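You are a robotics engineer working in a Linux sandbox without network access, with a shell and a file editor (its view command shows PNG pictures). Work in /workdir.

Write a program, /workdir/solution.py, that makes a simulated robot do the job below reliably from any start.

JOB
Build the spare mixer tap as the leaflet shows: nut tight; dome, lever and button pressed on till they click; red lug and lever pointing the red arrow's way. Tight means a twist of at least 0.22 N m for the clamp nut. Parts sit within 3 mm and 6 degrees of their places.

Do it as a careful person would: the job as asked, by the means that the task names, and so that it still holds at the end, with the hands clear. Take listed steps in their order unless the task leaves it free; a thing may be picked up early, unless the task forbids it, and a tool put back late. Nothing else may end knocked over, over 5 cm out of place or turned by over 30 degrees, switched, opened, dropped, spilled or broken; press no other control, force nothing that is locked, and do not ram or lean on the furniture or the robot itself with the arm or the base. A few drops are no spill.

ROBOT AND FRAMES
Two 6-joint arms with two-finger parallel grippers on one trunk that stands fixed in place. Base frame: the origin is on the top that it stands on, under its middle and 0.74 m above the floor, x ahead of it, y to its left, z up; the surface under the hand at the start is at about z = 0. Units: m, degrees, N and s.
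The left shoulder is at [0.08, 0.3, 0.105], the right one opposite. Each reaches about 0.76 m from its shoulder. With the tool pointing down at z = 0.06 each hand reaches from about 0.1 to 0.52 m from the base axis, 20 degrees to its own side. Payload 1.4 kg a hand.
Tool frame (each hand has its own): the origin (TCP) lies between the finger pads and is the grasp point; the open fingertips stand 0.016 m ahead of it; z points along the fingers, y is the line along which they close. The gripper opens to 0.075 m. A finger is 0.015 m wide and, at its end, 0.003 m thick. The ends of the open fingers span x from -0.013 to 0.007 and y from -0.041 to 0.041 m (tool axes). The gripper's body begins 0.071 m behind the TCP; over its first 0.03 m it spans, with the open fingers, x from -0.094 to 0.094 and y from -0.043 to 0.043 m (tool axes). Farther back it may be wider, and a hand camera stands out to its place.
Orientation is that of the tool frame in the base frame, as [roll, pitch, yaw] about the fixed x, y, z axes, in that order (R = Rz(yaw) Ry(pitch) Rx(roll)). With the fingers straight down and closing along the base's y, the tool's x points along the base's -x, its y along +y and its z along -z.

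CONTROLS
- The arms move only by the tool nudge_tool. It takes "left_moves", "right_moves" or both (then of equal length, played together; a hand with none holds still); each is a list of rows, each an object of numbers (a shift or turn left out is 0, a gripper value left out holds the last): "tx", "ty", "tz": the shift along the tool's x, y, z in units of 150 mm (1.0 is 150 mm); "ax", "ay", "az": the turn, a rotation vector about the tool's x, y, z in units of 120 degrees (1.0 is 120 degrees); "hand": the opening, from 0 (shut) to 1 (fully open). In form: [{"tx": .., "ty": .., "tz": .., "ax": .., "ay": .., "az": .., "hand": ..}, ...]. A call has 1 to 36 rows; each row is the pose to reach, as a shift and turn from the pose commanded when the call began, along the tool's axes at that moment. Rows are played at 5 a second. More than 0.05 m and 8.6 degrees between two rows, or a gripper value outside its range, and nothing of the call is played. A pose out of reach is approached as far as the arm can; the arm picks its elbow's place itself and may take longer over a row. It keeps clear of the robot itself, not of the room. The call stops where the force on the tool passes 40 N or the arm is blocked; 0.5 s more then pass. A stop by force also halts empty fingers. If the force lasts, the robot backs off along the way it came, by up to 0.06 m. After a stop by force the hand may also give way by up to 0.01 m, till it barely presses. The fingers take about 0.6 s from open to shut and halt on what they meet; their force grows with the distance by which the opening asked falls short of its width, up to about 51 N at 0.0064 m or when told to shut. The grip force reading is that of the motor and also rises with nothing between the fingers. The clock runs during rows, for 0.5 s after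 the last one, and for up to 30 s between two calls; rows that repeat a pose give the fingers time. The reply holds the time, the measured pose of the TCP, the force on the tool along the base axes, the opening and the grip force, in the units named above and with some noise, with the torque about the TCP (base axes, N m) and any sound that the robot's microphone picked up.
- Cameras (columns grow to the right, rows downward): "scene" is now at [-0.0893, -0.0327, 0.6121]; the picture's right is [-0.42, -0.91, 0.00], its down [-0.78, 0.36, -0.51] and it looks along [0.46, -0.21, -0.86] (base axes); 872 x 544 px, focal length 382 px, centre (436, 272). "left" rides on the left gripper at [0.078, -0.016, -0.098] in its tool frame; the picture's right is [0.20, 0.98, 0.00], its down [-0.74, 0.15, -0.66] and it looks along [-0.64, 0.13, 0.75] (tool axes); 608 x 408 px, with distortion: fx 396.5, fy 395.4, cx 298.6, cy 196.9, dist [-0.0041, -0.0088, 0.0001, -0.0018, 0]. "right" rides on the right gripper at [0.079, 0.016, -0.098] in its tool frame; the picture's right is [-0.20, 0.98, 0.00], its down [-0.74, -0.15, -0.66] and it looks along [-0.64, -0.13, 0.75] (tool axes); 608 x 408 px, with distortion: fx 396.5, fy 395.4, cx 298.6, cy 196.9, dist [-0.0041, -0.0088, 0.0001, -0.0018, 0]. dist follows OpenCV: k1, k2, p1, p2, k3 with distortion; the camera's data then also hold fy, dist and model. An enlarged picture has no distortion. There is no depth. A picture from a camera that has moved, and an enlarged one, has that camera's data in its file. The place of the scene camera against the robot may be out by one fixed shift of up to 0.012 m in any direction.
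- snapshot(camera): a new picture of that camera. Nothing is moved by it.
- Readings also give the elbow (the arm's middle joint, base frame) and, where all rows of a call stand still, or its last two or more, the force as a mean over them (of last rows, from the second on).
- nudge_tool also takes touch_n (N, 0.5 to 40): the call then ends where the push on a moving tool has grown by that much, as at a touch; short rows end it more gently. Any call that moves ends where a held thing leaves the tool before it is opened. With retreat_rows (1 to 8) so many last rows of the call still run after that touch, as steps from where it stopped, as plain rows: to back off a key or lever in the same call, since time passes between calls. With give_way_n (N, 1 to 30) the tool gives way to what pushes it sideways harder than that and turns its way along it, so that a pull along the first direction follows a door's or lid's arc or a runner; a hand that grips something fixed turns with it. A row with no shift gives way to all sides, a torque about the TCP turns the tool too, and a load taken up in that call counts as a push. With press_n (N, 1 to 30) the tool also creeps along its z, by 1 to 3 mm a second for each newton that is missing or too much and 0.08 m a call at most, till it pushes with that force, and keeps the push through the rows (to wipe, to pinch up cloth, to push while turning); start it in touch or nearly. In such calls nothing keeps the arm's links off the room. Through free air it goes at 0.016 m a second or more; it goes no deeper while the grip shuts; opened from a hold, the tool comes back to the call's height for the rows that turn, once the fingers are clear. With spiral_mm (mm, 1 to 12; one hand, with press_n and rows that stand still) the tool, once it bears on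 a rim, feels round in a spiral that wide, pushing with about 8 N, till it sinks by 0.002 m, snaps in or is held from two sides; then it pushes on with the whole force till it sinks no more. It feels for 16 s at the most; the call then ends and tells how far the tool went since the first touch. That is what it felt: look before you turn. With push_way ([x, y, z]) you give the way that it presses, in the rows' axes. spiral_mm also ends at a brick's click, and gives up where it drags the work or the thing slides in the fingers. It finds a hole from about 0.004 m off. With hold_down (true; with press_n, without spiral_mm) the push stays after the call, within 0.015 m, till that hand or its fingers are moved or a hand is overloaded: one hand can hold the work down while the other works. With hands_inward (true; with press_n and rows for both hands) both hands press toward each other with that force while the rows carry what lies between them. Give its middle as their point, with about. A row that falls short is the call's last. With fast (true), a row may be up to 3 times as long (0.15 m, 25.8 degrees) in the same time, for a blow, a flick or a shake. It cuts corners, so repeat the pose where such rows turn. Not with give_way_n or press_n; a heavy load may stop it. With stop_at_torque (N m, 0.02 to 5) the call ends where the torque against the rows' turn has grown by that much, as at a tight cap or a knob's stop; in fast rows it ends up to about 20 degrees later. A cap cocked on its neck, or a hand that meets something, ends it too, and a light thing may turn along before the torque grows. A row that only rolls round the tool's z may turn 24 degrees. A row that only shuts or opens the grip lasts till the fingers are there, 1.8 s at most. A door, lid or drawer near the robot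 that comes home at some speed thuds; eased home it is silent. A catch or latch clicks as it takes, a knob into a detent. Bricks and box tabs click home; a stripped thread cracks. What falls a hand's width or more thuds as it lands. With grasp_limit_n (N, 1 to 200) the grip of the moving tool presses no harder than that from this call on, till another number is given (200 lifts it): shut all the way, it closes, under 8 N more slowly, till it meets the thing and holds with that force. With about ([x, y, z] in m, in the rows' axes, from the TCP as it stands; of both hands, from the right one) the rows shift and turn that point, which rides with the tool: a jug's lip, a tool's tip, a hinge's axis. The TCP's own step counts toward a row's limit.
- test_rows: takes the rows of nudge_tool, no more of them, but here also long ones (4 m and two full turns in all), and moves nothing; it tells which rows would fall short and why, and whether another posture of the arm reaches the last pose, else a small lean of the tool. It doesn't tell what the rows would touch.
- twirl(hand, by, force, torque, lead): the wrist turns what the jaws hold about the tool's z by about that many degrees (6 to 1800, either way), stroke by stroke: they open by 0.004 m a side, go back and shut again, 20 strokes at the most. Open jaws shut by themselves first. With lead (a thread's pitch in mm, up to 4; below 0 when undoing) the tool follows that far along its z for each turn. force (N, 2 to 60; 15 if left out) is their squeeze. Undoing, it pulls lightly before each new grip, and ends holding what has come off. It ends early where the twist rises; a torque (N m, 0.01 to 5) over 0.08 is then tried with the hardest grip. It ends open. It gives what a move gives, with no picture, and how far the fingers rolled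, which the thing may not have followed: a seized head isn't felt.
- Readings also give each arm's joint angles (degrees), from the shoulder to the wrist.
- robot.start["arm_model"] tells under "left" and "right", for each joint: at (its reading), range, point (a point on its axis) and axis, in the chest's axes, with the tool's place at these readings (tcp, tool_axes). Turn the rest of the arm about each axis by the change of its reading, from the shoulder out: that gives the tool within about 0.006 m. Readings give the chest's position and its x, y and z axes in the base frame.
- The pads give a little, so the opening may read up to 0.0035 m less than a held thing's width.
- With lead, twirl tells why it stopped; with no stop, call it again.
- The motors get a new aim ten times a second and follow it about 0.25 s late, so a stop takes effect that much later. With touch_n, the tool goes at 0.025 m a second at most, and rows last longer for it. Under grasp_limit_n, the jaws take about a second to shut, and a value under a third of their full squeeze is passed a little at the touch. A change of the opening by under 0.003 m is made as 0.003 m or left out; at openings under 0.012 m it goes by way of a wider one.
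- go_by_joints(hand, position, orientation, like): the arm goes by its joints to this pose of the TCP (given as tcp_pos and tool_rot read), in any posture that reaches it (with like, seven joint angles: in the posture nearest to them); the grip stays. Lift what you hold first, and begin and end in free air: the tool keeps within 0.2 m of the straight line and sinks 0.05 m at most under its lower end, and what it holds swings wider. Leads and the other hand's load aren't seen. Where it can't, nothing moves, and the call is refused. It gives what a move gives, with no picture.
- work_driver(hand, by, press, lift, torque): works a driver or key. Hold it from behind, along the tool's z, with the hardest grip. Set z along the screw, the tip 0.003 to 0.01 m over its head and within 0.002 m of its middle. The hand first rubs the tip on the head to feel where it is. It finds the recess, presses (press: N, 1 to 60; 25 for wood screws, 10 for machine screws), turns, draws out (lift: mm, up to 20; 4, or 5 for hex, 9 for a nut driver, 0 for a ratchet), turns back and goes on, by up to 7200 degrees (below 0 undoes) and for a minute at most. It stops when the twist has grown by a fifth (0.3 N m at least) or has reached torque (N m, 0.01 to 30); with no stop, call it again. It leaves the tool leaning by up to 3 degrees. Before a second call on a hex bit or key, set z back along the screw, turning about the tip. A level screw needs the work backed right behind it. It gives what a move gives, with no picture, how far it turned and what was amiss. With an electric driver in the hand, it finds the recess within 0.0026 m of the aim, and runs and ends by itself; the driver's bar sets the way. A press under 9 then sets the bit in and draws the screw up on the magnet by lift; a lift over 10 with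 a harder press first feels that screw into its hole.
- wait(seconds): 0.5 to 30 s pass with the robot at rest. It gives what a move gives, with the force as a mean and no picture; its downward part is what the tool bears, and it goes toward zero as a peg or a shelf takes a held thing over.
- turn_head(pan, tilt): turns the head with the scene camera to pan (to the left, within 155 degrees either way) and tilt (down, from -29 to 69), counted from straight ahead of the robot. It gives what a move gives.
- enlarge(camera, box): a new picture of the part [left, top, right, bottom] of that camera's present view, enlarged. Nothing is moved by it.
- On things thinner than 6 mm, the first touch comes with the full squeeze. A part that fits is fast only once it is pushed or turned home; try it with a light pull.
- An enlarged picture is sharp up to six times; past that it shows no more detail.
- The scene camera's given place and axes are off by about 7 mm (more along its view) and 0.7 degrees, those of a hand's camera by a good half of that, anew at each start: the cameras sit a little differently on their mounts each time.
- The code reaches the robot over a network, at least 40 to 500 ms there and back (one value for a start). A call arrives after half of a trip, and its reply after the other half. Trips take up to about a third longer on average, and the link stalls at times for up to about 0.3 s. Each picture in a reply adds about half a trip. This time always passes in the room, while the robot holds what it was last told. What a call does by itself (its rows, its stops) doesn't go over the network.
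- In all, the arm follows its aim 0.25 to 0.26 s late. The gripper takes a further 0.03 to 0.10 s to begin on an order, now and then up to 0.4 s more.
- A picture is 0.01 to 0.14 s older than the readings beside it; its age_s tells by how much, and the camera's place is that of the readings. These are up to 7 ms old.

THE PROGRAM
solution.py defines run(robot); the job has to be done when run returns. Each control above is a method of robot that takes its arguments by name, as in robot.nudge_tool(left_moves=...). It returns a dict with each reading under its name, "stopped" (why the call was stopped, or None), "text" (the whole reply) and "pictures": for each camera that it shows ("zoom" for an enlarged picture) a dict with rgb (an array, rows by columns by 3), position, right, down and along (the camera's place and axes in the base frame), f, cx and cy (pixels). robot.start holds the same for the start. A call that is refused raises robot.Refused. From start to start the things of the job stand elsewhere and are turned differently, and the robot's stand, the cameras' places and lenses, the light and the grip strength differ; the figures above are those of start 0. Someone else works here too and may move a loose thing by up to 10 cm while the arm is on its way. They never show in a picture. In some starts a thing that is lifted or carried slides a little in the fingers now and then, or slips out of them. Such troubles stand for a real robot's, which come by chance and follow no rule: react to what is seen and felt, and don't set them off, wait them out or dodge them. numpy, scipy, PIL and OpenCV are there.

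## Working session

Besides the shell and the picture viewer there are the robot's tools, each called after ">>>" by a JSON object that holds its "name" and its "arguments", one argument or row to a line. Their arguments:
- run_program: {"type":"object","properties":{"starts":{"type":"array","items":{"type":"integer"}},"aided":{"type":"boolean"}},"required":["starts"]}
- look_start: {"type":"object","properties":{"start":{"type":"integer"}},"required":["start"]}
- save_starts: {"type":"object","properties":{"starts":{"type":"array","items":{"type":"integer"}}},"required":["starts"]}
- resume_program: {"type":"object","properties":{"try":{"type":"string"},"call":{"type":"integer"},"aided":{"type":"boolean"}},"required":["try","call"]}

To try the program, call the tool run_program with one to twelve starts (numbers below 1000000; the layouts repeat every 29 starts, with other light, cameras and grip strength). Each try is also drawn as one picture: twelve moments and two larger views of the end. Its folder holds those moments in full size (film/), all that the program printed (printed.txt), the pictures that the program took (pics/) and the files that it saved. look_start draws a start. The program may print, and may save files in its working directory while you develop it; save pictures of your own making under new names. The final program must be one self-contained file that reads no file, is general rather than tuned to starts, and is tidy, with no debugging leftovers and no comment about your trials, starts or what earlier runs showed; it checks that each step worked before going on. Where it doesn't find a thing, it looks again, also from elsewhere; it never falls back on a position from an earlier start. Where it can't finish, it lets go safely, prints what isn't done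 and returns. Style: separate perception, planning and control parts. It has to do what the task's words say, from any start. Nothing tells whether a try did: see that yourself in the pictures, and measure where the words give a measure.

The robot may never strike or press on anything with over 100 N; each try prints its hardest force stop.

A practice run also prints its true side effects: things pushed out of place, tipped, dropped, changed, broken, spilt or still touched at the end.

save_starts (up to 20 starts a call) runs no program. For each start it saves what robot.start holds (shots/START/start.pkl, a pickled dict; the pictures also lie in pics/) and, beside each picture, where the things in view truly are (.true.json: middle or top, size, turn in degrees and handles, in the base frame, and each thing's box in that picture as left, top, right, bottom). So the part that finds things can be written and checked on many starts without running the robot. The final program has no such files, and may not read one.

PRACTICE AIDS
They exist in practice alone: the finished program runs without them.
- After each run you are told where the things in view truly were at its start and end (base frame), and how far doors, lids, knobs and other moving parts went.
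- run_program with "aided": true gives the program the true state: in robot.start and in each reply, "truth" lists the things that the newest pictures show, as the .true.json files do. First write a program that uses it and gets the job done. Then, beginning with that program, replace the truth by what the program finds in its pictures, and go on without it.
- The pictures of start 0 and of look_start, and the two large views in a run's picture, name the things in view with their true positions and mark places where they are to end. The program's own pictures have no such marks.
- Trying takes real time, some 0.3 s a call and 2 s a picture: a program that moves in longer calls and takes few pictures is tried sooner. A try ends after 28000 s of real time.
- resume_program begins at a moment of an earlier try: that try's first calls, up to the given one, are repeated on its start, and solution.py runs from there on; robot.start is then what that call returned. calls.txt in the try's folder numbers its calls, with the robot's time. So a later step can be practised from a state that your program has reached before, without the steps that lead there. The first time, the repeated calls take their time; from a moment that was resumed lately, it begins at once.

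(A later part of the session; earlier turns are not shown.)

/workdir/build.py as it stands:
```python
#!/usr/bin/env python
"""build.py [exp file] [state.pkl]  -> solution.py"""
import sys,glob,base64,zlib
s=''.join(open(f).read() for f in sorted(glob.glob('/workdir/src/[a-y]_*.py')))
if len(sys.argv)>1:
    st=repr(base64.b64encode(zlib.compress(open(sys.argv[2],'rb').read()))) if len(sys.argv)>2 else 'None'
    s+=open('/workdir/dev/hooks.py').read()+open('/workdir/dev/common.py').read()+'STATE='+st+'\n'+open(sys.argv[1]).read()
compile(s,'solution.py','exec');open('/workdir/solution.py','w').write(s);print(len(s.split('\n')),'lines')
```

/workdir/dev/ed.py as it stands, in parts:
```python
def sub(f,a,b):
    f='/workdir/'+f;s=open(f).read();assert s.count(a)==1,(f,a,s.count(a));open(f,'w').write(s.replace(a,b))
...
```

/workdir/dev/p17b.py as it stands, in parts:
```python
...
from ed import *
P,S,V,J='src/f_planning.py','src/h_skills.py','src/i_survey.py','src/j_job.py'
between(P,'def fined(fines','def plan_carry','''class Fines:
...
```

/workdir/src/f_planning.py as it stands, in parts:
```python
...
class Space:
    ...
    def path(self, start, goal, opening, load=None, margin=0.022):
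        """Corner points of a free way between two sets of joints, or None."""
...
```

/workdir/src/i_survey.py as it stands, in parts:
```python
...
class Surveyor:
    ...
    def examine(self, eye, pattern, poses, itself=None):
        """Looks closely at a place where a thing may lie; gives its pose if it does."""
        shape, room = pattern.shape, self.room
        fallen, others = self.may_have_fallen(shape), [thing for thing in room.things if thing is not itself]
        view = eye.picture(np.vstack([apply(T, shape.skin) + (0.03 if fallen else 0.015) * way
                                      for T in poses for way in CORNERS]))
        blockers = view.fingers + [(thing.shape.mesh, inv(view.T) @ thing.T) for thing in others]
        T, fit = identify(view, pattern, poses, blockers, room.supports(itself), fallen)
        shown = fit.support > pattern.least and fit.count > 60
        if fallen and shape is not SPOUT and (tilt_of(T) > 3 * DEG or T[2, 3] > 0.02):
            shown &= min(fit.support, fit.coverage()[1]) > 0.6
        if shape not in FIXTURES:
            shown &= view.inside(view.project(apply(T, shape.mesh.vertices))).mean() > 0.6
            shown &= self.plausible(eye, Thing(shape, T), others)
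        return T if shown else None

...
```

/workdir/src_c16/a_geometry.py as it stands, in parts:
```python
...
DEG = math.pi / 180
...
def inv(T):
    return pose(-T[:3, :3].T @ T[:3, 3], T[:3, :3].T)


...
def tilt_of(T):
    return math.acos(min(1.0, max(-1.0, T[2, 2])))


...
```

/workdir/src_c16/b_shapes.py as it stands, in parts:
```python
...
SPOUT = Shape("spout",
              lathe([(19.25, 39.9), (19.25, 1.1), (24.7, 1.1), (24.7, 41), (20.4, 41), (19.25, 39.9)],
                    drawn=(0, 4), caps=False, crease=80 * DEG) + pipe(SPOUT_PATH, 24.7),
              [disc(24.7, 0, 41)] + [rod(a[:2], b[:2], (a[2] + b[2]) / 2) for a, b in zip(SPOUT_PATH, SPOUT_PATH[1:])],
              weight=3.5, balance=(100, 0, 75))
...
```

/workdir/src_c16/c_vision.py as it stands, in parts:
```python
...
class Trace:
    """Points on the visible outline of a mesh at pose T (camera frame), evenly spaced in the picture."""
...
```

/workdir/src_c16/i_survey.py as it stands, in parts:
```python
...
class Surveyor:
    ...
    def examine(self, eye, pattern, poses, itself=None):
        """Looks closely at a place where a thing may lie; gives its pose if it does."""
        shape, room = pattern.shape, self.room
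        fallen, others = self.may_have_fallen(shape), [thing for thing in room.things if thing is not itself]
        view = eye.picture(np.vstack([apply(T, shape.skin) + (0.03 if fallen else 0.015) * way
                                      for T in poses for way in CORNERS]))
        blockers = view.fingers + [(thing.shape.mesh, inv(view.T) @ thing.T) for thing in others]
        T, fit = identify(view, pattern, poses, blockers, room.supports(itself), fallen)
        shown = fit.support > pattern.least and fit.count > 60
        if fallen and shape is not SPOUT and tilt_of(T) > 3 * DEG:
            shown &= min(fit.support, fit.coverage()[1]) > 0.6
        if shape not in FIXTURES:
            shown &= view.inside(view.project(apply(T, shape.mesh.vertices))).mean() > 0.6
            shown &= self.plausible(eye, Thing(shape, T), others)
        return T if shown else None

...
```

```bash
cd /workdir; python - <<'E'
import sys; sys.path.insert(0,'dev')
from ed import *
sub('src/i_survey.py','''        if fallen and shape is not SPOUT and (tilt_of(T) > 3 * DEG or T[2, 3] > 0.02):''','''        if fallen and shape is not SPOUT and tilt_of(T) > 3 * DEG:''')
sub('src/i_survey.py','''        shown = fit.support > pattern.least and fit.count > 60
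''','''        outline = Trace(view, shape.mesh, inv(view.T) @ T, blockers).uv
        shown = fit.support > pattern.least and fit.count > max(60, 0.7 * pattern.least * len(outline))
''')
E
sed -n 420,807p src/f_planning.py
```

```text
            for k, (lean, behind, lowest, cost) in enumerate(choices) for heading in ACROSS]


def cartridge_grasps():
    """The cartridge is fitted by its stem; round its body it can only be moved."""
    return round_grasps(28, (3, 20), 15, symmetric=False, fits=False) + [
        (pinch(k * 90 * DEG, lean, 35.5, 46), 7.0 if k % 2 else 10.2, lean_cost(lean) + 0.3 * (1 - k % 2),
         100 * i + 50 + k, True) for i, lean in enumerate(LEANS) for k in range(4)]


def spout_grasps():
    """Grasps round the pipe, from stations of (x, z, slope, width, depth short of the pads' middle, cost); away from
    the point of balance, or with the fingertips alone, the spout may droop in the fingers."""
    stations = ((97, 81, 40, 26, 0, 0), (78, 64.7, 40, 24.7, 0, 0.5), (60, 49.4, 40, 23.6, 0, 1.5),
                (117, 95.5, 33, 27, 0, 1.2), (134, 103.8, 24, 30, 0, 2.5),
                (88, 73.2, 40, 25.4, 7, 2), (69, 57, 40, 24.2, 7, 2.7))
    rows = [(shift(x * MM, 0, z * MM) @ turn_y(-slope * DEG) @ turn_x(roll * DEG) @ tool_axes(flip, lean * DEG)
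             @ shift(2 * MM, 0, -short * MM), width, cost + (lean / 50) ** 2)
            for x, z, slope, width, short, cost in stations
            for flip in (0, math.pi) for roll in range(-90, 91, 15) for lean in range(-45, 46, 15)]
    return [row + (k, True) for k, row in enumerate(rows)]


def pickups(frame, width, past, headings=HEADINGS):
    """Grasps for a part that lies upset: they close across a frame's z at these headings, come from all round and
    reach that far past its origin."""
    return [(frame @ tool_axes(heading, lean * DEG) @ pose(past * MM * UP - FINGERTIP), width, 0.0, 0, False)
            for heading in headings for lean in range(0, 360, 15)]


class Step:
    """One picture of the leaflet. Heights (millimetres) are those of the part's origin: where it meets the
    tap, where it has been led onto each narrow place, and where it comes to rest. A part that clicks on has
    a crown: the height of its top, the gap between the fingertips that press on it and the force that it may take.
    A snug one has to be lined up from two sides."""

    def __init__(self, shape, grasps, squeeze, yaws, heights, rest=np.eye(4), crown=None, snug=False, upset=None):
        self.shape, self.grasps, self.squeeze, self.snug = shape, Grasps(shape, grasps), squeeze, snug
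        self.pickups = Grasps(shape, upset) if upset else self.grasps
        self.yaws, self.rest, self.crown = np.array(yaws), rest, crown
        self.entry, *self.stages, self.home = np.array(heights) * MM
        self.keyed = len(yaws) < 3

    def targets(self, board):
        return np.array([board @ shift(z=self.home) @ turn_z(yaw) for yaw in self.yaws])


def leaflet_steps():
    ring, any_ring = round_grasps(48, (0, 2.5), 10.5), pickups(shift(z=4 * MM), 48, 4)
    any_cartridge = sum((pickups(turn_z(aside * DEG) @ shift(1.7 * MM, 0, 15 * MM), 31, 6, ACROSS)
                         for aside in range(-20, 21, 10)), pickups(shift(z=12 * MM), 28, 6))
    handle = HANDLE @ shift(x=30 * MM) @ turn_y(90 * DEG)
    any_lever = (pickups(shift(z=9 * MM), 36, 6) + pickups(handle, 13.3, 3, (0, math.pi))
                 + pickups(handle, 4.6, 5, ACROSS))
    return [Step(GASKET, plate_grasps(56, ((-1.5, 0), (0, 1))), 20, (0, math.pi), (POST_TOP, 119, 100, 55, DECK)),
            Step(PLATE, plate_grasps(55, ((0, 0),)), 50, (0, math.pi), (POST_TOP, 119, 100, 56, 45)),
            Step(RING, ring, 16, HEADINGS, (POST_TOP, 119, 100, 62, 56), upset=any_ring),
            Step(SPOUT, spout_grasps(), 60, HEADINGS, (POST_TOP, 119, 109, 99, 88, 77, 69, 64),
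                 rest=shift(z=12.3 * MM) @ turn_y(30 * DEG), snug=True),
            Step(RING, ring, 16, HEADINGS, (POST_TOP, 119, 105.2), upset=any_ring),
            Step(CARTRIDGE, cartridge_grasps(), 30, (0,), (POST_TOP, 119, 109, 105), snug=True,
                 upset=any_cartridge),
            Step(NUT, round_grasps(43, (3, 11), 14), 35, HEADINGS, (156.5, 131, 121), upset=pickups(shift(z=7 * MM), 43, 6)),
            Step(DOME, round_grasps(50, (2, 10), 13), 60, HEADINGS, (156.5, 138, 126, 114.5), crown=(25.7, 26, 24),
                 upset=pickups(shift(z=8 * MM), 50, 7)),
            Step(LEVER, round_grasps(36, (2, 12), 13, symmetric=False), 60, (0,), (156.5, 149, 141), crown=(22, 16, 24),
                 snug=True, upset=any_lever),
            Step(BUTTON, round_grasps(17, (0, 2.5), 9), 60, HEADINGS, (168.5, 164), crown=(10.5, 0, 18), snug=True,
                 upset=pickups(shift(z=2.5 * MM), 17, 3))]


def taking_costs(space, T, lift, grasps, chosen=slice(None), give=0.0):
    """Cost of taking (or setting down) a thing at pose T with each chosen grasp."""
    at, width = T @ grasps.T[chosen], grasps.width[chosen]
    cost = space.posture_cost([(at, opened(width)), (at @ shift(z=-BACK_OFF / 2), opened(width)),
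                               (at @ shift(z=-BACK_OFF), opened(width)), (raised(at, lift), width)], give=give)
    alive = np.isfinite(cost)
    gaps = barred_gaps(space.arm.side, space.arm.joints(at[alive]), opened(width[alive]))
    cost[alive] += 3 * np.clip(1 - gaps.min(-1) / 0.012, 0, 1)
    return cost


def lag_of(q, asked):
    """How far the tool stands from where it is asked to be; at more than MOST_LAG the robot takes it for blocked."""
    return np.linalg.norm(forward(asked)[0][..., :3, 3] - forward(q)[0][..., :3, 3], axis=-1)


def pressing_costs(space, T, force):
    """Cost of pressing down at these tool poses, for which the soft arm has to be asked far beyond them."""
    q = space.arm.joints(T)
    asked = q + strain(q, np.r_[-force * UP, 0, 0, 0])
    return np.nan_to_num(np.clip((lag_of(q, asked) - MOST_LAG) / 0.01 + 1, 0, 5)) + 3 * (joint_margin(asked) < 0)


def fitting_costs(space, step, board, grips, widths, measured=False):
    """Cost of fitting a part held by each grip (tool in the part's frame), for each of the step's yaws. A grip that
    has been measured needs less margin than one that is only planned."""
    least, give, back = (1 * DEG, 0.003, 0.6 * BACK_OFF) if measured else (3.5 * DEG, 0.0, BACK_OFF)
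    targets, rise = step.targets(board), step.entry + HOVER - step.home
    gap = np.minimum(space.load_gap(targets, step.shape, space.loose),
                     space.load_gap(raised(targets, rise), step.shape, space.loose))
    at, width = targets[None] @ grips[:, None], widths[:, None]
    low = raised(at, dip(at, step.home + 0.001))
    cost = space.posture_cost([(low, opened(width)), (raised(at, rise), width), (raised(at, rise / 2), width),
                               (low @ shift(z=-back), opened(width))], least, give)
    cost += np.where(gap > 0.004, 2 * np.clip(1 - gap / 0.04, 0, 1) ** 2, np.inf)
    if step.crown:
        cost += pressing_costs(space, at, step.crown[2])
    if step.shape is SPOUT:
        alive = np.isfinite(cost)
        gap = space.sight_gap(space.arm.joints(raised(at[alive], rise)), apply(board, (0, 0, step.entry + 0.03)))
        cost[alive] += np.where(gap > 0.015, 2 * np.clip(1 - gap / 0.05, 0, 1), np.inf)
        cost += 0.4 * np.abs(wrap(step.yaws))
    return cost


def family_costs(space, step, board):
    """Cost of fitting the part with a grasp of each family."""
    grasps = step.grasps
    costs, first = np.full(len(grasps.first), np.inf), grasps.first[grasps.fits[grasps.first]]
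    costs[grasps.family[first]] = fitting_costs(space, step, board, grasps.T[first], grasps.width[first]).min(1)
    return costs


def free_spots(room, thing, rest, yaws):
    """Poses on the mat at which the thing could be set down, and how cramped each is."""
    spots = np.array([shift(x, y) @ turn_z(yaw) @ rest for x in np.arange(0.12, 0.55, 0.035)
                      for y in np.arange(-0.65, 0.65, 0.035) for yaw in yaws])
    skins = carried(spots, thing.shape.skin)
    gap = distance(room.solids([thing]) + room.arm_feet(), skins).min(1)
    on_mat = (skins[:, :, :2] @ room.mat[:, :2].T + room.mat[:, 2] < -0.03).all((1, 2))
    keep = (gap > 0.012) & on_mat
    return spots[keep], 2 * (1 - gap[keep] / FAR) ** 2


class Carry:
    """Which arm takes a part with which of some grasps; if it can't go home like that, the spot at which it is
    set down, or else that it is handed over."""

    def __init__(self, cost, side, grasps, index, spot=None, handed=False):
        self.cost, self.side, self.spot, self.handed = cost, side, spot, handed
        self.grip, self.width = grasps.T[index], grasps.width[index]


class Fines:
    """The grips, as (side, grip, amount), with which a part could not be taken where it lies or was not fitted,
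    and how much of the margins may be given up as it lies in a tight place."""

    def __init__(self):
        self.taking, self.fitting, self.give = [], [], 0.0


def fined(fines, side, grasps):
    """What each grasp costs an arm for being like grips that did not work."""
    total = np.zeros(len(grasps.T))
    for arm, grip, amount in fines:
        angle = np.arccos(np.clip(np.einsum("nij,ij->n", grasps.T[:, :3, :3], grip[:3, :3]) / 2 - 0.5, -1, 1))
        away = np.linalg.norm(grasps.T[:, :3, 3] - grip[:3, 3], axis=1)
        total += (arm == side) * amount * np.clip(1 - np.hypot(angle / (35 * DEG), away / 0.08), 0, 1)
    return total


def plan_carry(room, thing, step, fines):
    """The cheapest way home for a part: at once, by way of the mat, or from hand to hand."""
    grasps, spaces, takes, fits, plans = step.grasps, {}, {}, {}, []
    for side in room.arms:
        spaces[side] = space = room.space(side, [thing])
        takes[side] = grasps.cost + fined(fines.taking, side, grasps) \
            + taking_costs(space, thing.T, room.lift(thing), grasps, give=fines.give)
        fits[side] = fined(fines.fitting, side, grasps) + family_costs(space, step, room.board.T)[grasps.family]
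        plans.append(Carry((takes[side] + fits[side]).min(), side, grasps, (takes[side] + fits[side]).argmin()))
    if min(plan.cost for plan in plans) > 5.5 + min(fit.min() for fit in fits.values()):
        plans += plan_relays(room, thing, step, spaces, takes, fits)
    if min(plan.cost for plan in plans) > (16 if tilt_of(thing.T) < 35 * DEG else 8):
        plans += [plan for side in room.arms for plan in plan_hand_overs(room, thing, step, side, fines)]
    return min(plans, key=lambda plan: plan.cost)


def plan_relays(room, thing, step, spaces, takes, fits):
    """Carries to spots on the mat from which the part can be taken anew and fitted."""
    grasps = step.grasps
    spots, cramped = free_spots(room, thing, step.rest, HEADINGS[::3] if step.keyed or step.shape is SPOUT else [0])
    depth = np.minimum(0, (hand_ball_centres(step.rest @ grasps.T, opened(grasps.width))[..., 2] - HAND_BALLS[:, 3]).min(1))
    legs = []
    for setting_down in (True, False):
        options = {}
        for side, space in spaces.items():
            by_family = np.full(len(grasps.first), np.inf)
            np.minimum.at(by_family, grasps.family, takes[side])
            cost = np.where(depth < -0.0012, np.inf, by_family[grasps.family] if setting_down else fits[side] + grasps.cost)
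            usable = np.flatnonzero(cost < cost.min() + 3) if np.isfinite(cost.min()) else []
            if len(usable):
                chosen = usable[::math.ceil(len(usable) / 47)]
                at = spots[:, None] @ grasps.T[chosen]
                reach = space.posture_cost([(at, None), (raised(at, 0.03), None)])
                options[side] = chosen, cost[chosen], (reach + cost[chosen]).min(1)
        if not options:
            return []
        legs.append(options)
    hopes = cramped + sum(np.min([hope for _, _, hope in options.values()], axis=0) for options in legs)
    hopes += np.linalg.norm(spots[:, :2, 3] - thing.T[:2, 3], axis=1)
    plans = []
    for k in np.argsort(hopes)[:min(150, np.isfinite(hopes).sum())]:
        if plans and min(plan.cost for plan in plans) < hopes[k] + 3.0:
            break
        best = []
        for options in legs:
            costs = [(cost + taking_costs(spaces[side], spots[k], 0.025, grasps, chosen), side, chosen)
                     for side, (chosen, cost, _) in options.items()]
            best.append(min((c.min(), side, chosen[c.argmin()]) for c, side, chosen in costs))
        (down, side, grasp), (up, _, _) = best
        kin = np.flatnonzero(grasps.family == grasps.family[grasp])
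        taken = kin[takes[side][kin].argmin()]
        plans.append(Carry(down + up + cramped[k] + 2.0, side, grasps, taken,
                           spots[k] @ grasps.T[grasp] @ inv(grasps.T[taken])))
    return plans


def hand_solids(grip, width):
    """What a hand at this pose takes up while its fingers open from that width."""
    heights, shut, wide = np.arange(-62, 16, 3.0), width / 2 / MM, opened(width) / 2 / MM
    z, backs, _, _, outers = np.array(FINGER_SECTIONS).T
    blades = [block(back, FINGER_FRONT, *sorted((side * shut, side * (wide + outer))), low, low + 3.4) for side in (-1, 1)
              for low, back, outer in zip(heights, np.interp(heights, z, backs), np.interp(heights, z, outers))]
    return placed(blades + [(pose(ball[:3]), np.full(3, ball[3]), ball[3]) for ball in HAND_BALLS[BALL_FINGER == 0]], grip)


class Meeting:
    """Finds where in the air, and with which grasp, an arm can best take a part that the other one holds out."""

    def __init__(self, room, thing, step, side, fines):
        self.shape, self.grasps = step.shape, step.grasps
        self.taker, self.giver = (Space(room.arms[arm], room.solids([thing])) for arm in (side, other_side(side)))
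        self.costs = step.grasps.cost + fined(fines.fitting, side, step.grasps) + np.minimum(
            family_costs(room.space(side, [thing]), step, room.board.T), 5)[step.grasps.family]
        places = np.random.default_rng(0).uniform((0.2, -0.15, 0.12), (0.45, 0.15, 0.36), (3000, 3))
        self.poses = np.array([pose(place, R) @ pose(-step.shape.balance) for place, R in
                               zip(places, Rotation.random(len(places), 0).as_matrix())])
        self.heights = 6 * places[:, 2]

    def clear_grasps(self, grip, width):
        """Some of the best grasps that keep clear of a hand with this grip, and their costs."""
        T, widths, solids = self.grasps.T, self.grasps.width, hand_solids(grip, width)
        gaps = np.min([distance(solids, hand_ball_centres(T @ shift(z=-back), opening), HAND_BALLS[:, 3]) for back, opening in
                       ((0, widths), (0, opened(widths)), (0.01, opened(widths)), (0.03, opened(widths)))], axis=0)
        tightness = np.clip(1 - gaps / np.where(BALL_FINGER != 0, 0.008, 0.035), 0, 1).max(1)
        costs = np.where(tightness < 0.75, self.costs + 4 * tightness ** 2, np.inf)
        usable = np.flatnonzero(costs < costs.min() + 2.5)
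        usable = usable[::1 + len(usable) // 50]
        return usable, costs[usable]

    def plan(self, grip, width):
        """Cost, pose of the part and index of the taker's grasp, for a giver with this grip."""
        usable, costs = self.clear_grasps(grip, width)
        held = self.heights + self.giver.posture_cost([(self.poses @ grip, None),
                                                       (self.poses @ grip @ shift(z=-BACK_OFF), None)], 6 * DEG)
        poses, held = self.poses[np.isfinite(held)], held[np.isfinite(held)]
        at = poses[:, None] @ self.grasps.T[usable]
        hopes = held[:, None] + costs + self.taker.posture_cost([(at, None), (at @ shift(z=-BACK_OFF), None)], 6 * DEG)
        where, how = np.unravel_index(np.argsort(hopes, axis=None)[:min(200, np.isfinite(hopes).sum())], hopes.shape)
        if not len(where):
            return np.inf, None, None
        gaps, balls = [self.giver.load_gap(poses[where], self.shape)], []
        for space, T in ((self.giver, poses[where] @ grip), (self.taker, at[where, how])):
            q = space.arm.joints(np.array([T, T @ shift(z=-BACK_OFF)]))
            gaps.append(space.gaps(q, FULL_OPENING).min((0, 2)))
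            balls.append(space.arm.balls(q[0], FULL_OPENING)[:, len(HAND_BALLS):])
        apart_ = np.linalg.norm(balls[0][:, None] - balls[1][:, :, None], axis=3) - LINK_BALLS[:, 5] - LINK_BALLS[:, 5:]
        gap = np.min(gaps + [apart_.min((1, 2))], axis=0)
        total = np.where(gap > 0.015, hopes[where, how] + 3 * np.clip(1 - gap / 0.04, 0, 1), np.inf)
        return total.min(), poses[where[total.argmin()]], usable[how[total.argmin()]]


def plan_hand_overs(room, thing, step, side, fines):
    """Carries in which this arm takes a part however it lies and holds it out to the other one."""
    grasps = step.pickups
    at = thing.T @ grasps.T
    costs = grasps.cost + fined(fines.taking, side, grasps) + 3 * (1 + at[:, 2, 2]) + 6 * at[:, 2, 1] ** 2 \
        + taking_costs(room.space(side, [thing]), thing.T, room.lift(thing), grasps, give=fines.give)
    usable = np.flatnonzero(costs < costs.min() + 2)
    if not len(usable):
        return []
    meeting = Meeting(room, thing, step, other_side(side), fines)
    return [Carry(costs[k] + meeting.plan(grasps.T[k], grasps.width[k])[0] + 3, side, grasps, k, handed=True)
            for k in {costs.argmin(), *usable[::1 + len(usable) // 9]}]


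def plan_put_down(room, space, thing, step, grip, width):
    """A pose on the mat at which the thing can be set down as it is held: the way it rests, if that can be."""
    hanging = pose(rotation=(tool_axes(0, 15 * DEG) @ inv(grip))[:3, :3])
    for rest in (step.rest, raised(hanging, -apply(hanging, thing.shape.skin)[:, 2].min())):
        spots, cost = free_spots(room, thing, rest, HEADINGS[::3])
        cost += 8 * np.abs(np.linalg.norm(spots[:, :2, 3] - space.arm.base[:2, 3], axis=1) - 0.3) \
            + 3 * np.abs(spots[:, 1, 3]) + space.posture_cost([(spots @ grip, None)])
        best = np.argsort(cost)[:400]
        at = raised(spots[best] @ grip, dip(rest @ grip, 0.002))
        cost = cost[best] + space.posture_cost([(at, opened(width)), (raised(at, 0.025), width),
                                                (at @ shift(z=-BACK_OFF), opened(width))])
        if np.isfinite(cost).any():
            return spots[best[cost.argmin()]]
    raise Trouble(f"there is no place for the {thing.shape.name}")


def leading_run(cost, q):
    """For each row of poses along an arc: how many of them, from the first on, can be passed without a jump."""
    smooth = np.nan_to_num(np.abs(np.diff(q, axis=1, prepend=q[:, :1])).max(-1), nan=9.0) < 25 * DEG
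    return np.cumprod(np.isfinite(cost) & smooth, axis=1).sum(1)


def plan_stroke(space, T, grasps):
    """For the nut at pose T: the grasp at which the best clockwise stroke begins, and that stroke's angle."""
    at = T @ grasps.T
    cost = space.posture_cost([(at, opened(grasps.width)), (raised(at, -0.005), opened(grasps.width))], 4 * DEG)
    ends = cost + space.posture_cost([(at @ shift(z=-BACK_OFF), opened(grasps.width))])
    start = np.arange(len(at))
    arcs = start[:, None] - start[:, None] % len(HEADINGS) + (start[:, None] - np.arange(19)) % len(HEADINGS)
    count = leading_run(ends[arcs], space.arm.joints(at)[arcs])
    merit = np.where(np.arange(19) < count[:, None], np.arange(19) - 2 * np.maximum.accumulate(cost[arcs], axis=1), -99)
    grasp, steps = np.unravel_index(np.argmax(merit - grasps.cost[:, None]), merit.shape)
    return int(grasp), steps * 10 * DEG


def swivel_arcs(room, spout, yaw):
    """The spout's poses along each free way round from where it points to that yaw, the shorter first."""
    now = yaw_of(inv(room.board.T) @ spout.T)
    short = wrap(yaw - now)
    solids = room.solids(fitted=False) + [solid for side in room.arms for solid in room.arm_solids(side, PARKED[side])]
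    for angle in (short, short - math.copysign(2 * math.pi, short)):
        arc = np.array([room.board.T @ shift(z=spout.T[2, 3]) @ turn_z(now + a)
                        for a in np.linspace(0, angle, 2 + int(abs(angle) / (8 * DEG)))])
        gaps = distance(solids, carried(arc, SPOUT.skin)).min(1)
        if gaps.min() >= min(0.012, gaps[0] - 0.002, gaps[-1] - 0.002):
            yield arc


def plan_swivel(space, arc, grips, widths, costs):
    """The grip that takes the spout farthest along an arc: (merit, grip, number of the arc's poses passed)."""
    at, width = arc[None] @ grips[:, None], widths[:, None]
    cost = space.posture_cost([(at, opened(width))], 3 * DEG)
    count = leading_run(cost, space.arm.joints(at))
    ends = np.full(cost.shape, np.inf)
    alive = np.arange(len(arc)) < count[:, None]
    ends[alive] = space.posture_cost([(at[alive] @ shift(z=-BACK_OFF), np.broadcast_to(opened(width), cost.shape)[alive])])
    merit = np.arange(len(arc)) + 4 * (np.arange(len(arc)) == len(arc) - 1) \
        - np.maximum.accumulate(cost, axis=1) - ends - ends[:, :1] - costs[:, None]
    merit[:, 0] = -np.inf
    grip, last = np.unravel_index(np.argmax(merit), merit.shape)
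    return merit[grip, last], int(grip), int(last) + 1


def hindrance(room, spout, yaw, steps, choice=1):
    """How much harder than usual these steps are while the spout points along that yaw, if there is to be a choice
    of so many grasps."""
    before, total = spout.T, 0.0
    spout.T = room.board.T @ shift(z=before[2, 3]) @ turn_z(yaw)
    for step in steps:
        grasps, spaces = step.grasps, [room.space(side) for side in room.arms]
        fits = np.concatenate([family_costs(space, step, room.board.T) + grasps.cost[grasps.first] for space in spaces])
        costs = [np.minimum(np.sort(fits)[:choice], 22).mean()]
        if step.shape is NUT:
            span = max(plan_stroke(space, room.board.T @ shift(z=step.home), grasps)[1] for space in spaces)
            costs[0] += 2 * max(0, 100 * DEG / (span + 1e-6) - 1)
        for thing in room.all(step.shape):
            ways = grasps if tilt_of(thing.T) < 35 * DEG else step.pickups
            costs.append(min((taking_costs(room.space(side, [thing]), thing.T, room.lift(thing), ways) + ways.cost).min()
                             for side in room.arms))
        total += np.clip(np.array(costs) - 2.0, 0, 20).sum()
    spout.T = before
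    return total


def best_spout_yaw(room, spout, steps, choice=1):
    """Where the spout should point during these steps: the arrow's way, unless it is in the hands' way there."""
    best = hindrance(room, spout, 0.0, steps, choice), 0.0
    for yaw in np.array([30, -30, 60, -60, 90, -90, 120, -120]) * DEG:
        trouble = 3.0 + 0.5 * abs(yaw)
        if trouble < best[0] and next(swivel_arcs(room, spout, yaw), None) is not None:
            best = min(best, (trouble + hindrance(room, spout, yaw, steps, choice), yaw))
    return best[1]


def plan_press(space, T, step):
    """Cost and tool pose for pressing a part at pose T down with the fingertips on its top."""
    height, gap, force = step.crown
    poses = T @ np.array([pinch(heading, lean, height, height) for lean in LEANS for heading in HEADINGS])
    cost = space.posture_cost([(raised(poses, 0.003), gap * MM), (raised(poses, 0.025), gap * MM)])
    cost += pressing_costs(space, poses, force + 8) + np.repeat((LEANS / (25 * DEG)) ** 2, len(HEADINGS))
    return cost.min(), poses[cost.argmin()]
```

```bash
cd /workdir; cat dev/exp8.py; cp -r src src_c19; python build.py dev/exp8.py
```

```text
def run(robot): dev_main(robot,whole)
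3406 lines
```

>>> {"name": "run_program", "arguments": {
  "starts": [150,153,154,156,159,163,165,168,170,173,142,145]
}}

```text
start 150: the program ran to its end; ended at 878 s after 478 calls; force stops 0; side effects: none; picture: runs/049_start150/film.png
truly, at the start (base frame, m): mixer tap body middle [0.31, 0.21, 0.064], turned -90.0 degrees; deck gasket middle [0.249, 0.478, 0.016], turned 14.0 degrees; deck plate middle [0.227, 0.568, 0.02], turned 14.0 degrees; bearing ring middle [0.449, 0.236, 0.004], turned 157.0 degrees; swivel spout middle [0.493, -0.134, 0.077], turned 21.0 degrees; bearing ring middle [0.309, -0.166, 0.004], turned 127.0 degrees; tap cartridge middle [0.258, -0.086, 0.026], turned -118.0 degrees; clamp nut middle [0.236, -0.276, 0.009], turned 175.0 degrees; dome cover middle [0.447, 0.078, 0.013], turned 142.0 degrees; steel lever middle [0.09, -0.085, 0.017], turned 143.0 degrees; lever button middle [0.146, 0.134, 0.005], turned 100.0 degrees; leaflet middle [0.604, 0.27, 0.133], turned -90.0 degrees; spout stand middle [0.491, -0.128, 0.029], turned -69.0 degrees; plate rest middle [0.238, 0.523, 0.007], turned -76.0 degrees
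truly, at the end (base frame, m): mixer tap body middle [0.31, 0.21, 0.064], turned -90.0 degrees; deck gasket middle [0.309, 0.21, 0.043], turned -90.0 degrees; deck plate middle [0.31, 0.209, 0.051], turned -90.0 degrees; bearing ring middle [0.31, 0.21, 0.06], turned -144.0 degrees; swivel spout middle [0.224, 0.21, 0.125], turned -90.0 degrees; bearing ring middle [0.31, 0.21, 0.11], turned -150.0 degrees; dome cover middle [0.31, 0.21, 0.127], turned -178.0 degrees; steel lever middle [0.285, 0.21, 0.159], turned -90.0 degrees; lever button middle [0.31, 0.21, 0.169], turned 93.0 degrees
done 10 478 The tap is built.

start 153: the program ran to its end; ended at 893 s after 520 calls; force stops 0; side effects: none; picture: runs/049_start153/film.png
truly, at the start (base frame, m): mixer tap body middle [0.269, 0.002, 0.064], turned -90.0 degrees; deck gasket middle [0.254, 0.299, 0.016], turned -4.0 degrees; deck plate middle [0.261, 0.39, 0.02], turned -4.0 degrees; bearing ring middle [0.164, -0.242, 0.004], turned -78.0 degrees; swivel spout middle [0.378, -0.304, 0.077], turned 0.0 degrees; bearing ring middle [0.131, 0.029, 0.004], turned 117.0 degrees; tap cartridge middle [0.214, -0.335, 0.026], turned -75.0 degrees; clamp nut middle [0.4, -0.06, 0.009], turned 10.0 degrees; dome cover middle [0.605, -0.237, 0.013], turned -48.0 degrees; steel lever middle [0.282, -0.337, 0.017], turned -15.0 degrees; lever button middle [0.219, -0.194, 0.005], turned -28.0 degrees; spout stand middle [0.378, -0.298, 0.029], turned -90.0 degrees; plate rest middle [0.257, 0.345, 0.007], turned -94.0 degrees; leaflet middle [0.554, 0.07, 0.133], turned -90.0 degrees
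truly, at the end (base frame, m): mixer tap body middle [0.269, 0.002, 0.064], turned -90.0 degrees; deck gasket middle [0.269, 0.002, 0.043], turned -90.0 degrees; deck plate middle [0.268, 0.002, 0.051], turned -91.0 degrees; bearing ring middle [0.269, 0.002, 0.11], turned -135.0 degrees; swivel spout middle [0.182, 0.002, 0.125], turned -90.0 degrees; bearing ring middle [0.269, 0.002, 0.06], turned 106.0 degrees; tap cartridge middle [0.268, 0.002, 0.131], turned -90.0 degrees; clamp nut middle [0.269, 0.002, 0.126], turned 5.0 degrees; dome cover middle [0.269, 0.002, 0.127], turned 11.0 degrees; steel lever middle [0.244, 0.002, 0.159], turned -91.0 degrees; lever button middle [0.269, 0.002, 0.169], turned -28.0 degrees
done 10 148 feel bear True | 220 left arm was stopped: out of reach. | 261 feel bear True | 520 The tap is built.

start 154: the program ran to its end; ended at 957 s after 473 calls; force stops 0; side effects: none; picture: runs/049_start154/film.png
truly, at the start (base frame, m): mixer tap body middle [0.312, -0.134, 0.064], turned 173.0 degrees; deck gasket middle [0.249, 0.061, 0.016], turned -22.0 degrees; deck plate middle [0.283, 0.147, 0.02], turned -22.0 degrees; bearing ring middle [0.489, -0.664, 0.004], turned -156.0 degrees; swivel spout middle [0.481, -0.499, 0.077], turned 4.0 degrees; bearing ring middle [0.216, -0.292, 0.004], turned -40.0 degrees; tap cartridge middle [0.287, -0.554, 0.026], turned 78.0 degrees; clamp nut middle [0.371, -0.55, 0.009], turned 35.0 degrees; dome cover middle [0.119, -0.48, 0.013], turned 4.0 degrees; steel lever middle [0.198, -0.597, 0.017], turned -113.0 degrees; lever button middle [0.367, -0.455, 0.005], turned 18.0 degrees; plate rest middle [0.266, 0.104, 0.007], turned -112.0 degrees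; spout stand middle [0.481, -0.492, 0.029], turned -86.0 degrees
truly, at the end (base frame, m): mixer tap body middle [0.312, -0.134, 0.064], turned 173.0 degrees; deck gasket middle [0.312, -0.134, 0.043], turned -7.0 degrees; deck plate middle [0.312, -0.135, 0.051], turned -7.0 degrees; bearing ring middle [0.312, -0.134, 0.11], turned -73.0 degrees; swivel spout middle [0.323, -0.049, 0.125], turned 173.0 degrees; bearing ring middle [0.311, -0.135, 0.06], turned 28.0 degrees; tap cartridge middle [0.312, -0.133, 0.131], turned 173.0 degrees; clamp nut middle [0.312, -0.134, 0.126], turned 93.0 degrees; dome cover middle [0.312, -0.134, 0.127], turned 137.0 degrees; steel lever middle [0.314, -0.109, 0.159], turned 174.0 degrees; lever button middle [0.312, -0.134, 0.169], turned 82.0 degrees
done 10 83 feel gask True | 116 feel deck True | 473 The tap is built.

start 156: the program ran to its end; ended at 746 s after 462 calls; force stops 0; side effects: none; picture: runs/049_start156/film.png
truly, at the start (base frame, m): mixer tap body middle [0.186, 0.009, 0.064], turned 87.0 degrees; deck gasket middle [0.314, 0.301, 0.016], turned 27.0 degrees; deck plate middle [0.272, 0.383, 0.02], turned 27.0 degrees; bearing ring middle [0.409, -0.116, 0.004], turned 86.0 degrees; swivel spout middle [0.437, -0.305, 0.077], turned -2.0 degrees; bearing ring middle [0.331, -0.422, 0.004], turned -54.0 degrees; tap cartridge middle [0.643, -0.175, 0.026], turned -142.0 degrees; clamp nut middle [0.393, -0.013, 0.009], turned -4.0 degrees; dome cover middle [0.327, -0.326, 0.013], turned -78.0 degrees; steel lever middle [0.219, -0.345, 0.017], turned -59.0 degrees; lever button middle [0.246, -0.233, 0.005], turned -20.0 degrees; spout stand middle [0.437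, -0.298, 0.029], turned -92.0 degrees; plate rest middle [0.293, 0.342, 0.007], turned -63.0 degrees; leaflet middle [0.605, 0.083, 0.133], turned -91.0 degrees
truly, at the end (base frame, m): mixer tap body middle [0.186, 0.009, 0.064], turned 87.0 degrees; deck gasket middle [0.186, 0.01, 0.043], turned -93.0 degrees; deck plate middle [0.186, 0.01, 0.051], turned -93.0 degrees; bearing ring middle [0.185, 0.009, 0.06], turned 122.0 degrees; swivel spout middle [0.272, 0.003, 0.125], turned 86.0 degrees; bearing ring middle [0.186, 0.01, 0.11], turned 32.0 degrees; clamp nut middle [0.186, 0.009, 0.126], turned -31.0 degrees; dome cover middle [0.186, 0.009, 0.127], turned -12.0 degrees; steel lever middle [0.21, 0.007, 0.159], turned 86.0 degrees; lever button middle [0.186, 0.009, 0.169], turned 67.0 degrees
done 10 112 feel deck True | 247 cartridge is not where it was. | 462 The tap is built.

start 159: the program ran to its end; ended at 897 s after 463 calls; force stops 0; side effects: none; picture: runs/049_start159/film.png
truly, at the start (base frame, m): mixer tap body middle [0.318, 0.235, 0.064], turned 86.0 degrees; deck gasket middle [0.359, 0.493, 0.016], turned 11.0 degrees; deck plate middle [0.341, 0.583, 0.02], turned 11.0 degrees; bearing ring middle [0.458, 0.087, 0.004], turned 58.0 degrees; swivel spout middle [0.52, -0.087, 0.077], turned 10.0 degrees; bearing ring middle [0.222, -0.243, 0.004], turned -101.0 degrees; tap cartridge middle [0.426, -0.034, 0.026], turned 85.0 degrees; clamp nut middle [0.136, -0.043, 0.009], turned 7.0 degrees; dome cover middle [0.146, 0.037, 0.013], turned 42.0 degrees; steel lever middle [0.108, -0.13, 0.017], turned -159.0 degrees; lever button middle [0.214, 0.028, 0.005], turned 150.0 degrees; leaflet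 middle [0.604, 0.27, 0.133], turned -90.0 degrees; plate rest middle [0.35, 0.538, 0.007], turned -79.0 degrees; spout stand middle [0.519, -0.081, 0.029], turned -80.0 degrees
truly, at the end (base frame, m): mixer tap body middle [0.318, 0.235, 0.064], turned 86.0 degrees; deck gasket middle [0.317, 0.236, 0.043], turned -94.0 degrees; deck plate middle [0.317, 0.235, 0.051], turned -94.0 degrees; bearing ring middle [0.318, 0.235, 0.06], turned 39.0 degrees; swivel spout middle [0.404, 0.233, 0.125], turned 88.0 degrees; bearing ring middle [0.318, 0.235, 0.11], turned -26.0 degrees; dome cover middle [0.318, 0.235, 0.127], turned 97.0 degrees; steel lever middle [0.343, 0.234, 0.159], turned 86.0 degrees; lever button middle [0.318, 0.235, 0.169], turned -165.0 degrees
done 10 121 fingers did not close on the part. | 196 feel spou True | 201 feel spou True | 463 The tap is built.

start 163: the program ran to its end; ended at 843 s after 509 calls; force stops 0; side effects: none; picture: runs/049_start163/film.png
truly, at the start (base frame, m): mixer tap body middle [0.311, 0.197, 0.064], turned -95.0 degrees; deck gasket middle [0.229, 0.466, 0.016], turned -21.0 degrees; deck plate middle [0.262, 0.551, 0.02], turned -21.0 degrees; bearing ring middle [0.23, -0.153, 0.004], turned 110.0 degrees; swivel spout middle [0.481, -0.118, 0.077], turned -24.0 degrees; bearing ring middle [0.351, -0.048, 0.004], turned 61.0 degrees; tap cartridge middle [0.484, 0.087, 0.026], turned -88.0 degrees; clamp nut middle [0.358, -0.251, 0.009], turned 89.0 degrees; dome cover middle [0.314, -0.146, 0.013], turned -143.0 degrees; steel lever middle [0.144, -0.068, 0.017], turned -90.0 degrees; lever button middle [0.067, 0.154, 0.005], turned 156.0 degrees; leaflet middle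 [0.555, 0.352, 0.133], turned -87.0 degrees; spout stand middle [0.483, -0.112, 0.029], turned -114.0 degrees; plate rest middle [0.245, 0.508, 0.007], turned -111.0 degrees
truly, at the end (base frame, m): mixer tap body middle [0.311, 0.196, 0.064], turned -95.0 degrees; deck gasket middle [0.31, 0.197, 0.043], turned -95.0 degrees; deck plate middle [0.31, 0.197, 0.051], turned -94.0 degrees; bearing ring middle [0.311, 0.196, 0.11], turned -170.0 degrees; swivel spout middle [0.225, 0.202, 0.125], turned -94.0 degrees; bearing ring middle [0.311, 0.196, 0.06], turned 141.0 degrees; tap cartridge middle [0.31, 0.197, 0.131], turned -95.0 degrees; dome cover middle [0.311, 0.196, 0.127], turned -147.0 degrees; steel lever middle [0.286, 0.199, 0.159], turned -95.0 degrees; lever button middle [0.311, 0.197, 0.169], turned 113.0 degrees
done 10 509 The tap is built.

start 165: the program ran to its end; ended at 978 s after 533 calls; force stops 0; side effects: none; picture: runs/049_start165/film.png
truly, at the start (base frame, m): mixer tap body middle [0.233, 0.055, 0.064], turned -5.0 degrees; deck gasket middle [0.271, 0.276, 0.016], turned -14.0 degrees; deck plate middle [0.293, 0.365, 0.02], turned -14.0 degrees; bearing ring middle [0.382, -0.348, 0.004], turned -125.0 degrees; swivel spout middle [0.474, -0.312, 0.077], turned -3.0 degrees; bearing ring middle [0.113, -0.436, 0.004], turned -86.0 degrees; tap cartridge middle [0.211, -0.363, 0.026], turned 47.0 degrees; clamp nut middle [0.411, -0.116, 0.009], turned -73.0 degrees; dome cover middle [0.374, -0.26, 0.013], turned -159.0 degrees; steel lever middle [0.243, -0.106, 0.017], turned -97.0 degrees; lever button middle [0.289, -0.183, 0.005], turned 81.0 degrees; spout stand middle [0.474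, -0.305, 0.029], turned -93.0 degrees; plate rest middle [0.282, 0.321, 0.007], turned -104.0 degrees; leaflet middle [0.571, 0.093, 0.133], turned -91.0 degrees
truly, at the end (base frame, m): mixer tap body middle [0.233, 0.055, 0.064], turned -5.0 degrees; deck gasket middle [0.232, 0.056, 0.043], turned 176.0 degrees; deck plate middle [0.232, 0.056, 0.051], turned -5.0 degrees; bearing ring middle [0.233, 0.056, 0.06], turned -53.0 degrees; swivel spout middle [0.224, -0.03, 0.125], turned -6.0 degrees; bearing ring middle [0.232, 0.055, 0.11], turned -8.0 degrees; clamp nut middle [0.233, 0.055, 0.126], turned -53.0 degrees; dome cover middle [0.233, 0.055, 0.127], turned -95.0 degrees; steel lever middle [0.231, 0.031, 0.159], turned -4.0 degrees; lever button middle [0.233, 0.056, 0.169], turned 95.0 degrees
done 10 121 feel gask True | 177 feel bear True | 228 feel spou True | 253 bearing ring is not where it was. | 533 The tap is built.

start 168: the program ran to its end; ended at 808 s after 497 calls; force stops 0; side effects: none; picture: runs/049_start168/film.png
truly, at the start (base frame, m): mixer tap body middle [0.315, 0.107, 0.064], turned -99.0 degrees; deck gasket middle [0.246, 0.382, 0.016], turned 2.0 degrees; deck plate middle [0.243, 0.474, 0.02], turned 2.0 degrees; bearing ring middle [0.163, -0.119, 0.004], turned 99.0 degrees; swivel spout middle [0.441, -0.218, 0.077], turned -1.0 degrees; bearing ring middle [0.332, -0.387, 0.004], turned 180.0 degrees; tap cartridge middle [0.091, -0.017, 0.026], turned 18.0 degrees; clamp nut middle [0.328, -0.271, 0.009], turned -54.0 degrees; dome cover middle [0.069, -0.105, 0.013], turned 67.0 degrees; steel lever middle [0.187, -0.302, 0.017], turned -93.0 degrees; lever button middle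 [0.568, -0.169, 0.005], turned -175.0 degrees; spout stand middle [0.441, -0.212, 0.029], turned -91.0 degrees; leaflet middle [0.575, 0.228, 0.133], turned -89.0 degrees; plate rest middle [0.244, 0.428, 0.007], turned -88.0 degrees
truly, at the end (base frame, m): mixer tap body middle [0.28, 0.156, 0.064], turned -99.0 degrees; deck gasket middle [0.28, 0.156, 0.043], turned 82.0 degrees; deck plate middle [0.28, 0.156, 0.051], turned -99.0 degrees; bearing ring middle [0.28, 0.156, 0.11], turned 142.0 degrees; swivel spout middle [0.195, 0.169, 0.125], turned -99.0 degrees; bearing ring middle [0.28, 0.156, 0.06], turned -63.0 degrees; clamp nut middle [0.28, 0.156, 0.126], turned -18.0 degrees; dome cover middle [0.28, 0.156, 0.127], turned 138.0 degrees; steel lever middle [0.255, 0.16, 0.159], turned -99.0 degrees; lever button middle [0.28, 0.156, 0.169], turned -134.0 degrees
done 10 30 left camera did not find the board. | 116 feel deck True | 146 feel bear True | 497 The tap is built.

start 170: the program ran to its end; ended at 935 s after 447 calls; force stops 0; side effects: none; picture: runs/049_start170/film.png
truly, at the start (base frame, m): mixer tap body middle [0.308, -0.183, 0.064], turned -86.0 degrees; deck gasket middle [0.276, 0.07, 0.016], turned 25.0 degrees; deck plate middle [0.236, 0.154, 0.02], turned 25.0 degrees; bearing ring middle [0.138, -0.217, 0.004], turned -11.0 degrees; swivel spout middle [0.503, -0.518, 0.077], turned -7.0 degrees; bearing ring middle [0.255, -0.399, 0.004], turned -138.0 degrees; tap cartridge middle [0.26, -0.656, 0.026], turned -61.0 degrees; clamp nut middle [0.445, -0.138, 0.009], turned -69.0 degrees; dome cover middle [0.156, -0.418, 0.013], turned 69.0 degrees; steel lever middle [0.364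, -0.484, 0.017], turned -148.0 degrees; lever button middle [0.201, -0.624, 0.005], turned -66.0 degrees; plate rest middle [0.256, 0.112, 0.007], turned -65.0 degrees; plate hoop middle [0.31, 0.677, 0.054], turned -90.0 degrees; plate hoop middle [0.31, 0.721, 0.054], turned -90.0 degrees
truly, at the end (base frame, m): mixer tap body middle [0.308, -0.183, 0.064], turned -86.0 degrees; deck gasket middle [0.307, -0.184, 0.043], turned 94.0 degrees; deck plate middle [0.307, -0.184, 0.051], turned 94.0 degrees; bearing ring middle [0.307, -0.183, 0.06], turned -152.0 degrees; swivel spout middle [0.221, -0.19, 0.125], turned -85.0 degrees; bearing ring middle [0.307, -0.183, 0.11], turned -89.0 degrees; dome cover middle [0.308, -0.183, 0.127], turned 93.0 degrees; steel lever middle [0.283, -0.185, 0.159], turned -86.0 degrees; lever button middle [0.308, -0.183, 0.169], turned 28.0 degrees
done 10 102 feel deck True | 209 feel bear True | 252 clamp nut is not where it was. | 447 The tap is built.

start 173: the program ran to its end; ended at 843 s after 496 calls; force stops 0; side effects: none; picture: runs/049_start173/film.png
truly, at the start (base frame, m): mixer tap body middle [0.308, 0.118, 0.064], turned -88.0 degrees; deck gasket middle [0.264, 0.379, 0.016], turned -19.0 degrees; deck plate middle [0.294, 0.466, 0.02], turned -19.0 degrees; bearing ring middle [0.449, 0.122, 0.004], turned -176.0 degrees; swivel spout middle [0.511, -0.219, 0.077], turned -21.0 degrees; bearing ring middle [0.222, -0.285, 0.004], turned 108.0 degrees; tap cartridge middle [0.091, 0.009, 0.026], turned -30.0 degrees; clamp nut middle [0.392, -0.14, 0.009], turned 124.0 degrees; dome cover middle [0.318, -0.276, 0.013], turned 69.0 degrees; steel lever middle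 [0.279, -0.365, 0.017], turned 81.0 degrees; lever button middle [0.466, -0.062, 0.005], turned -25.0 degrees; spout stand middle [0.513, -0.213, 0.029], turned -111.0 degrees; plate rest middle [0.279, 0.423, 0.007], turned -109.0 degrees; leaflet middle [0.595, 0.16, 0.133], turned -88.0 degrees
truly, at the end (base frame, m): mixer tap body middle [0.308, 0.118, 0.064], turned -88.0 degrees; deck gasket middle [0.308, 0.119, 0.043], turned -88.0 degrees; deck plate middle [0.308, 0.119, 0.051], turned -88.0 degrees; bearing ring middle [0.308, 0.118, 0.06], turned -148.0 degrees; swivel spout middle [0.222, 0.114, 0.125], turned -87.0 degrees; bearing ring middle [0.308, 0.118, 0.11], turned -116.0 degrees; dome cover middle [0.308, 0.118, 0.127], turned 120.0 degrees; steel lever middle [0.283, 0.118, 0.159], turned -88.0 degrees; lever button middle [0.308, 0.119, 0.169], turned -14.0 degrees
done 10 496 The tap is built.

start 142: the program ran to its end; ended at 951 s after 548 calls; force stops 0; side effects: none; picture: runs/049_start142/film.png
truly, at the start (base frame, m): mixer tap body middle [0.268, 0.072, 0.064], turned -87.0 degrees; deck gasket middle [0.281, 0.328, 0.016], turned 28.0 degrees; deck plate middle [0.237, 0.409, 0.02], turned 28.0 degrees; bearing ring middle [0.106, -0.003, 0.004], turned 156.0 degrees; swivel spout middle [0.439, -0.302, 0.031], turned -168.0 degrees; bearing ring middle [0.194, -0.211, 0.004], turned 159.0 degrees; tap cartridge middle [0.392, 0.09, 0.026], turned 132.0 degrees; clamp nut middle [0.08, -0.093, 0.009], turned 143.0 degrees; dome cover middle [0.246, -0.368, 0.013], turned 125.0 degrees; lever button middle [0.272, -0.274, 0.005], turned -125.0 degrees; spout stand middle [0.42, -0.252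, 0.029], turned -110.0 degrees; plate rest middle [0.259, 0.369, 0.007], turned -62.0 degrees; leaflet middle [0.539, 0.134, 0.133], turned -87.0 degrees
truly, at the end (base frame, m): mixer tap body middle [0.268, 0.072, 0.064], turned -87.0 degrees; deck gasket middle [0.268, 0.072, 0.043], turned -87.0 degrees; deck plate middle [0.268, 0.073, 0.051], turned -87.0 degrees; bearing ring middle [0.268, 0.072, 0.06], turned -116.0 degrees; swivel spout middle [0.182, 0.067, 0.125], turned -87.0 degrees; bearing ring middle [0.268, 0.073, 0.11], turned -167.0 degrees; tap cartridge middle [0.266, 0.072, 0.131], turned -88.0 degrees; clamp nut middle [0.268, 0.072, 0.126], turned 63.0 degrees; dome cover middle [0.268, 0.072, 0.127], turned -100.0 degrees; steel lever middle [0.243, 0.071, 0.159], turned -88.0 degrees; lever button middle [0.268, 0.072, 0.169], turned -21.0 degrees
done 10 133 bearing ring slipped out of the fingers. | 195 spout and the tap do not show together. | 233 feel spou False | 278 feel bear True | 548 The tap is built.

start 145: the program ran to its end; ended at 840 s after 484 calls; force stops 0; side effects: none; picture: runs/049_start145/film.png
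truly, at the start (base frame, m): mixer tap body middle [0.318, -0.182, 0.064], turned -88.0 degrees; deck gasket middle [0.238, 0.066, 0.016], turned -3.0 degrees; deck plate middle [0.242, 0.158, 0.02], turned -3.0 degrees; swivel spout middle [0.42, -0.645, 0.023], turned 26.0 degrees; bearing ring middle [0.244, -0.691, 0.004], turned -87.0 degrees; tap cartridge middle [0.639, -0.425, 0.026], turned -30.0 degrees; clamp nut middle [0.324, -0.392, 0.009], turned 35.0 degrees; dome cover middle [0.253, -0.532, 0.013], turned -77.0 degrees; steel lever middle [0.117, -0.549, 0.017], turned -99.0 degrees; lever button middle [0.159, -0.207, 0.005], turned -44.0 degrees; spout stand middle [0.453, -0.495, 0.029], turned -90.0 degrees; leaflet middle [0.539, -0.115, 0.133], turned -94.0 degrees; plate rest middle [0.24, 0.112, 0.007], turned -93.0 degrees
truly, at the end (base frame, m): mixer tap body middle [0.318, -0.182, 0.064], turned -88.0 degrees; deck gasket middle [0.318, -0.183, 0.043], turned 92.0 degrees; deck plate middle [0.319, -0.182, 0.051], turned 92.0 degrees; bearing ring middle [0.318, -0.182, 0.11], turned -28.0 degrees; swivel spout middle [0.232, -0.186, 0.125], turned -87.0 degrees; bearing ring middle [0.318, -0.182, 0.06], turned 23.0 degrees; dome cover middle [0.318, -0.182, 0.127], turned -5.0 degrees; steel lever middle [0.293, -0.183, 0.159], turned -88.0 degrees; lever button middle [0.318, -0.182, 0.169], turned -123.0 degrees
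done 10 157 feel bear False | 484 The tap is built.
```

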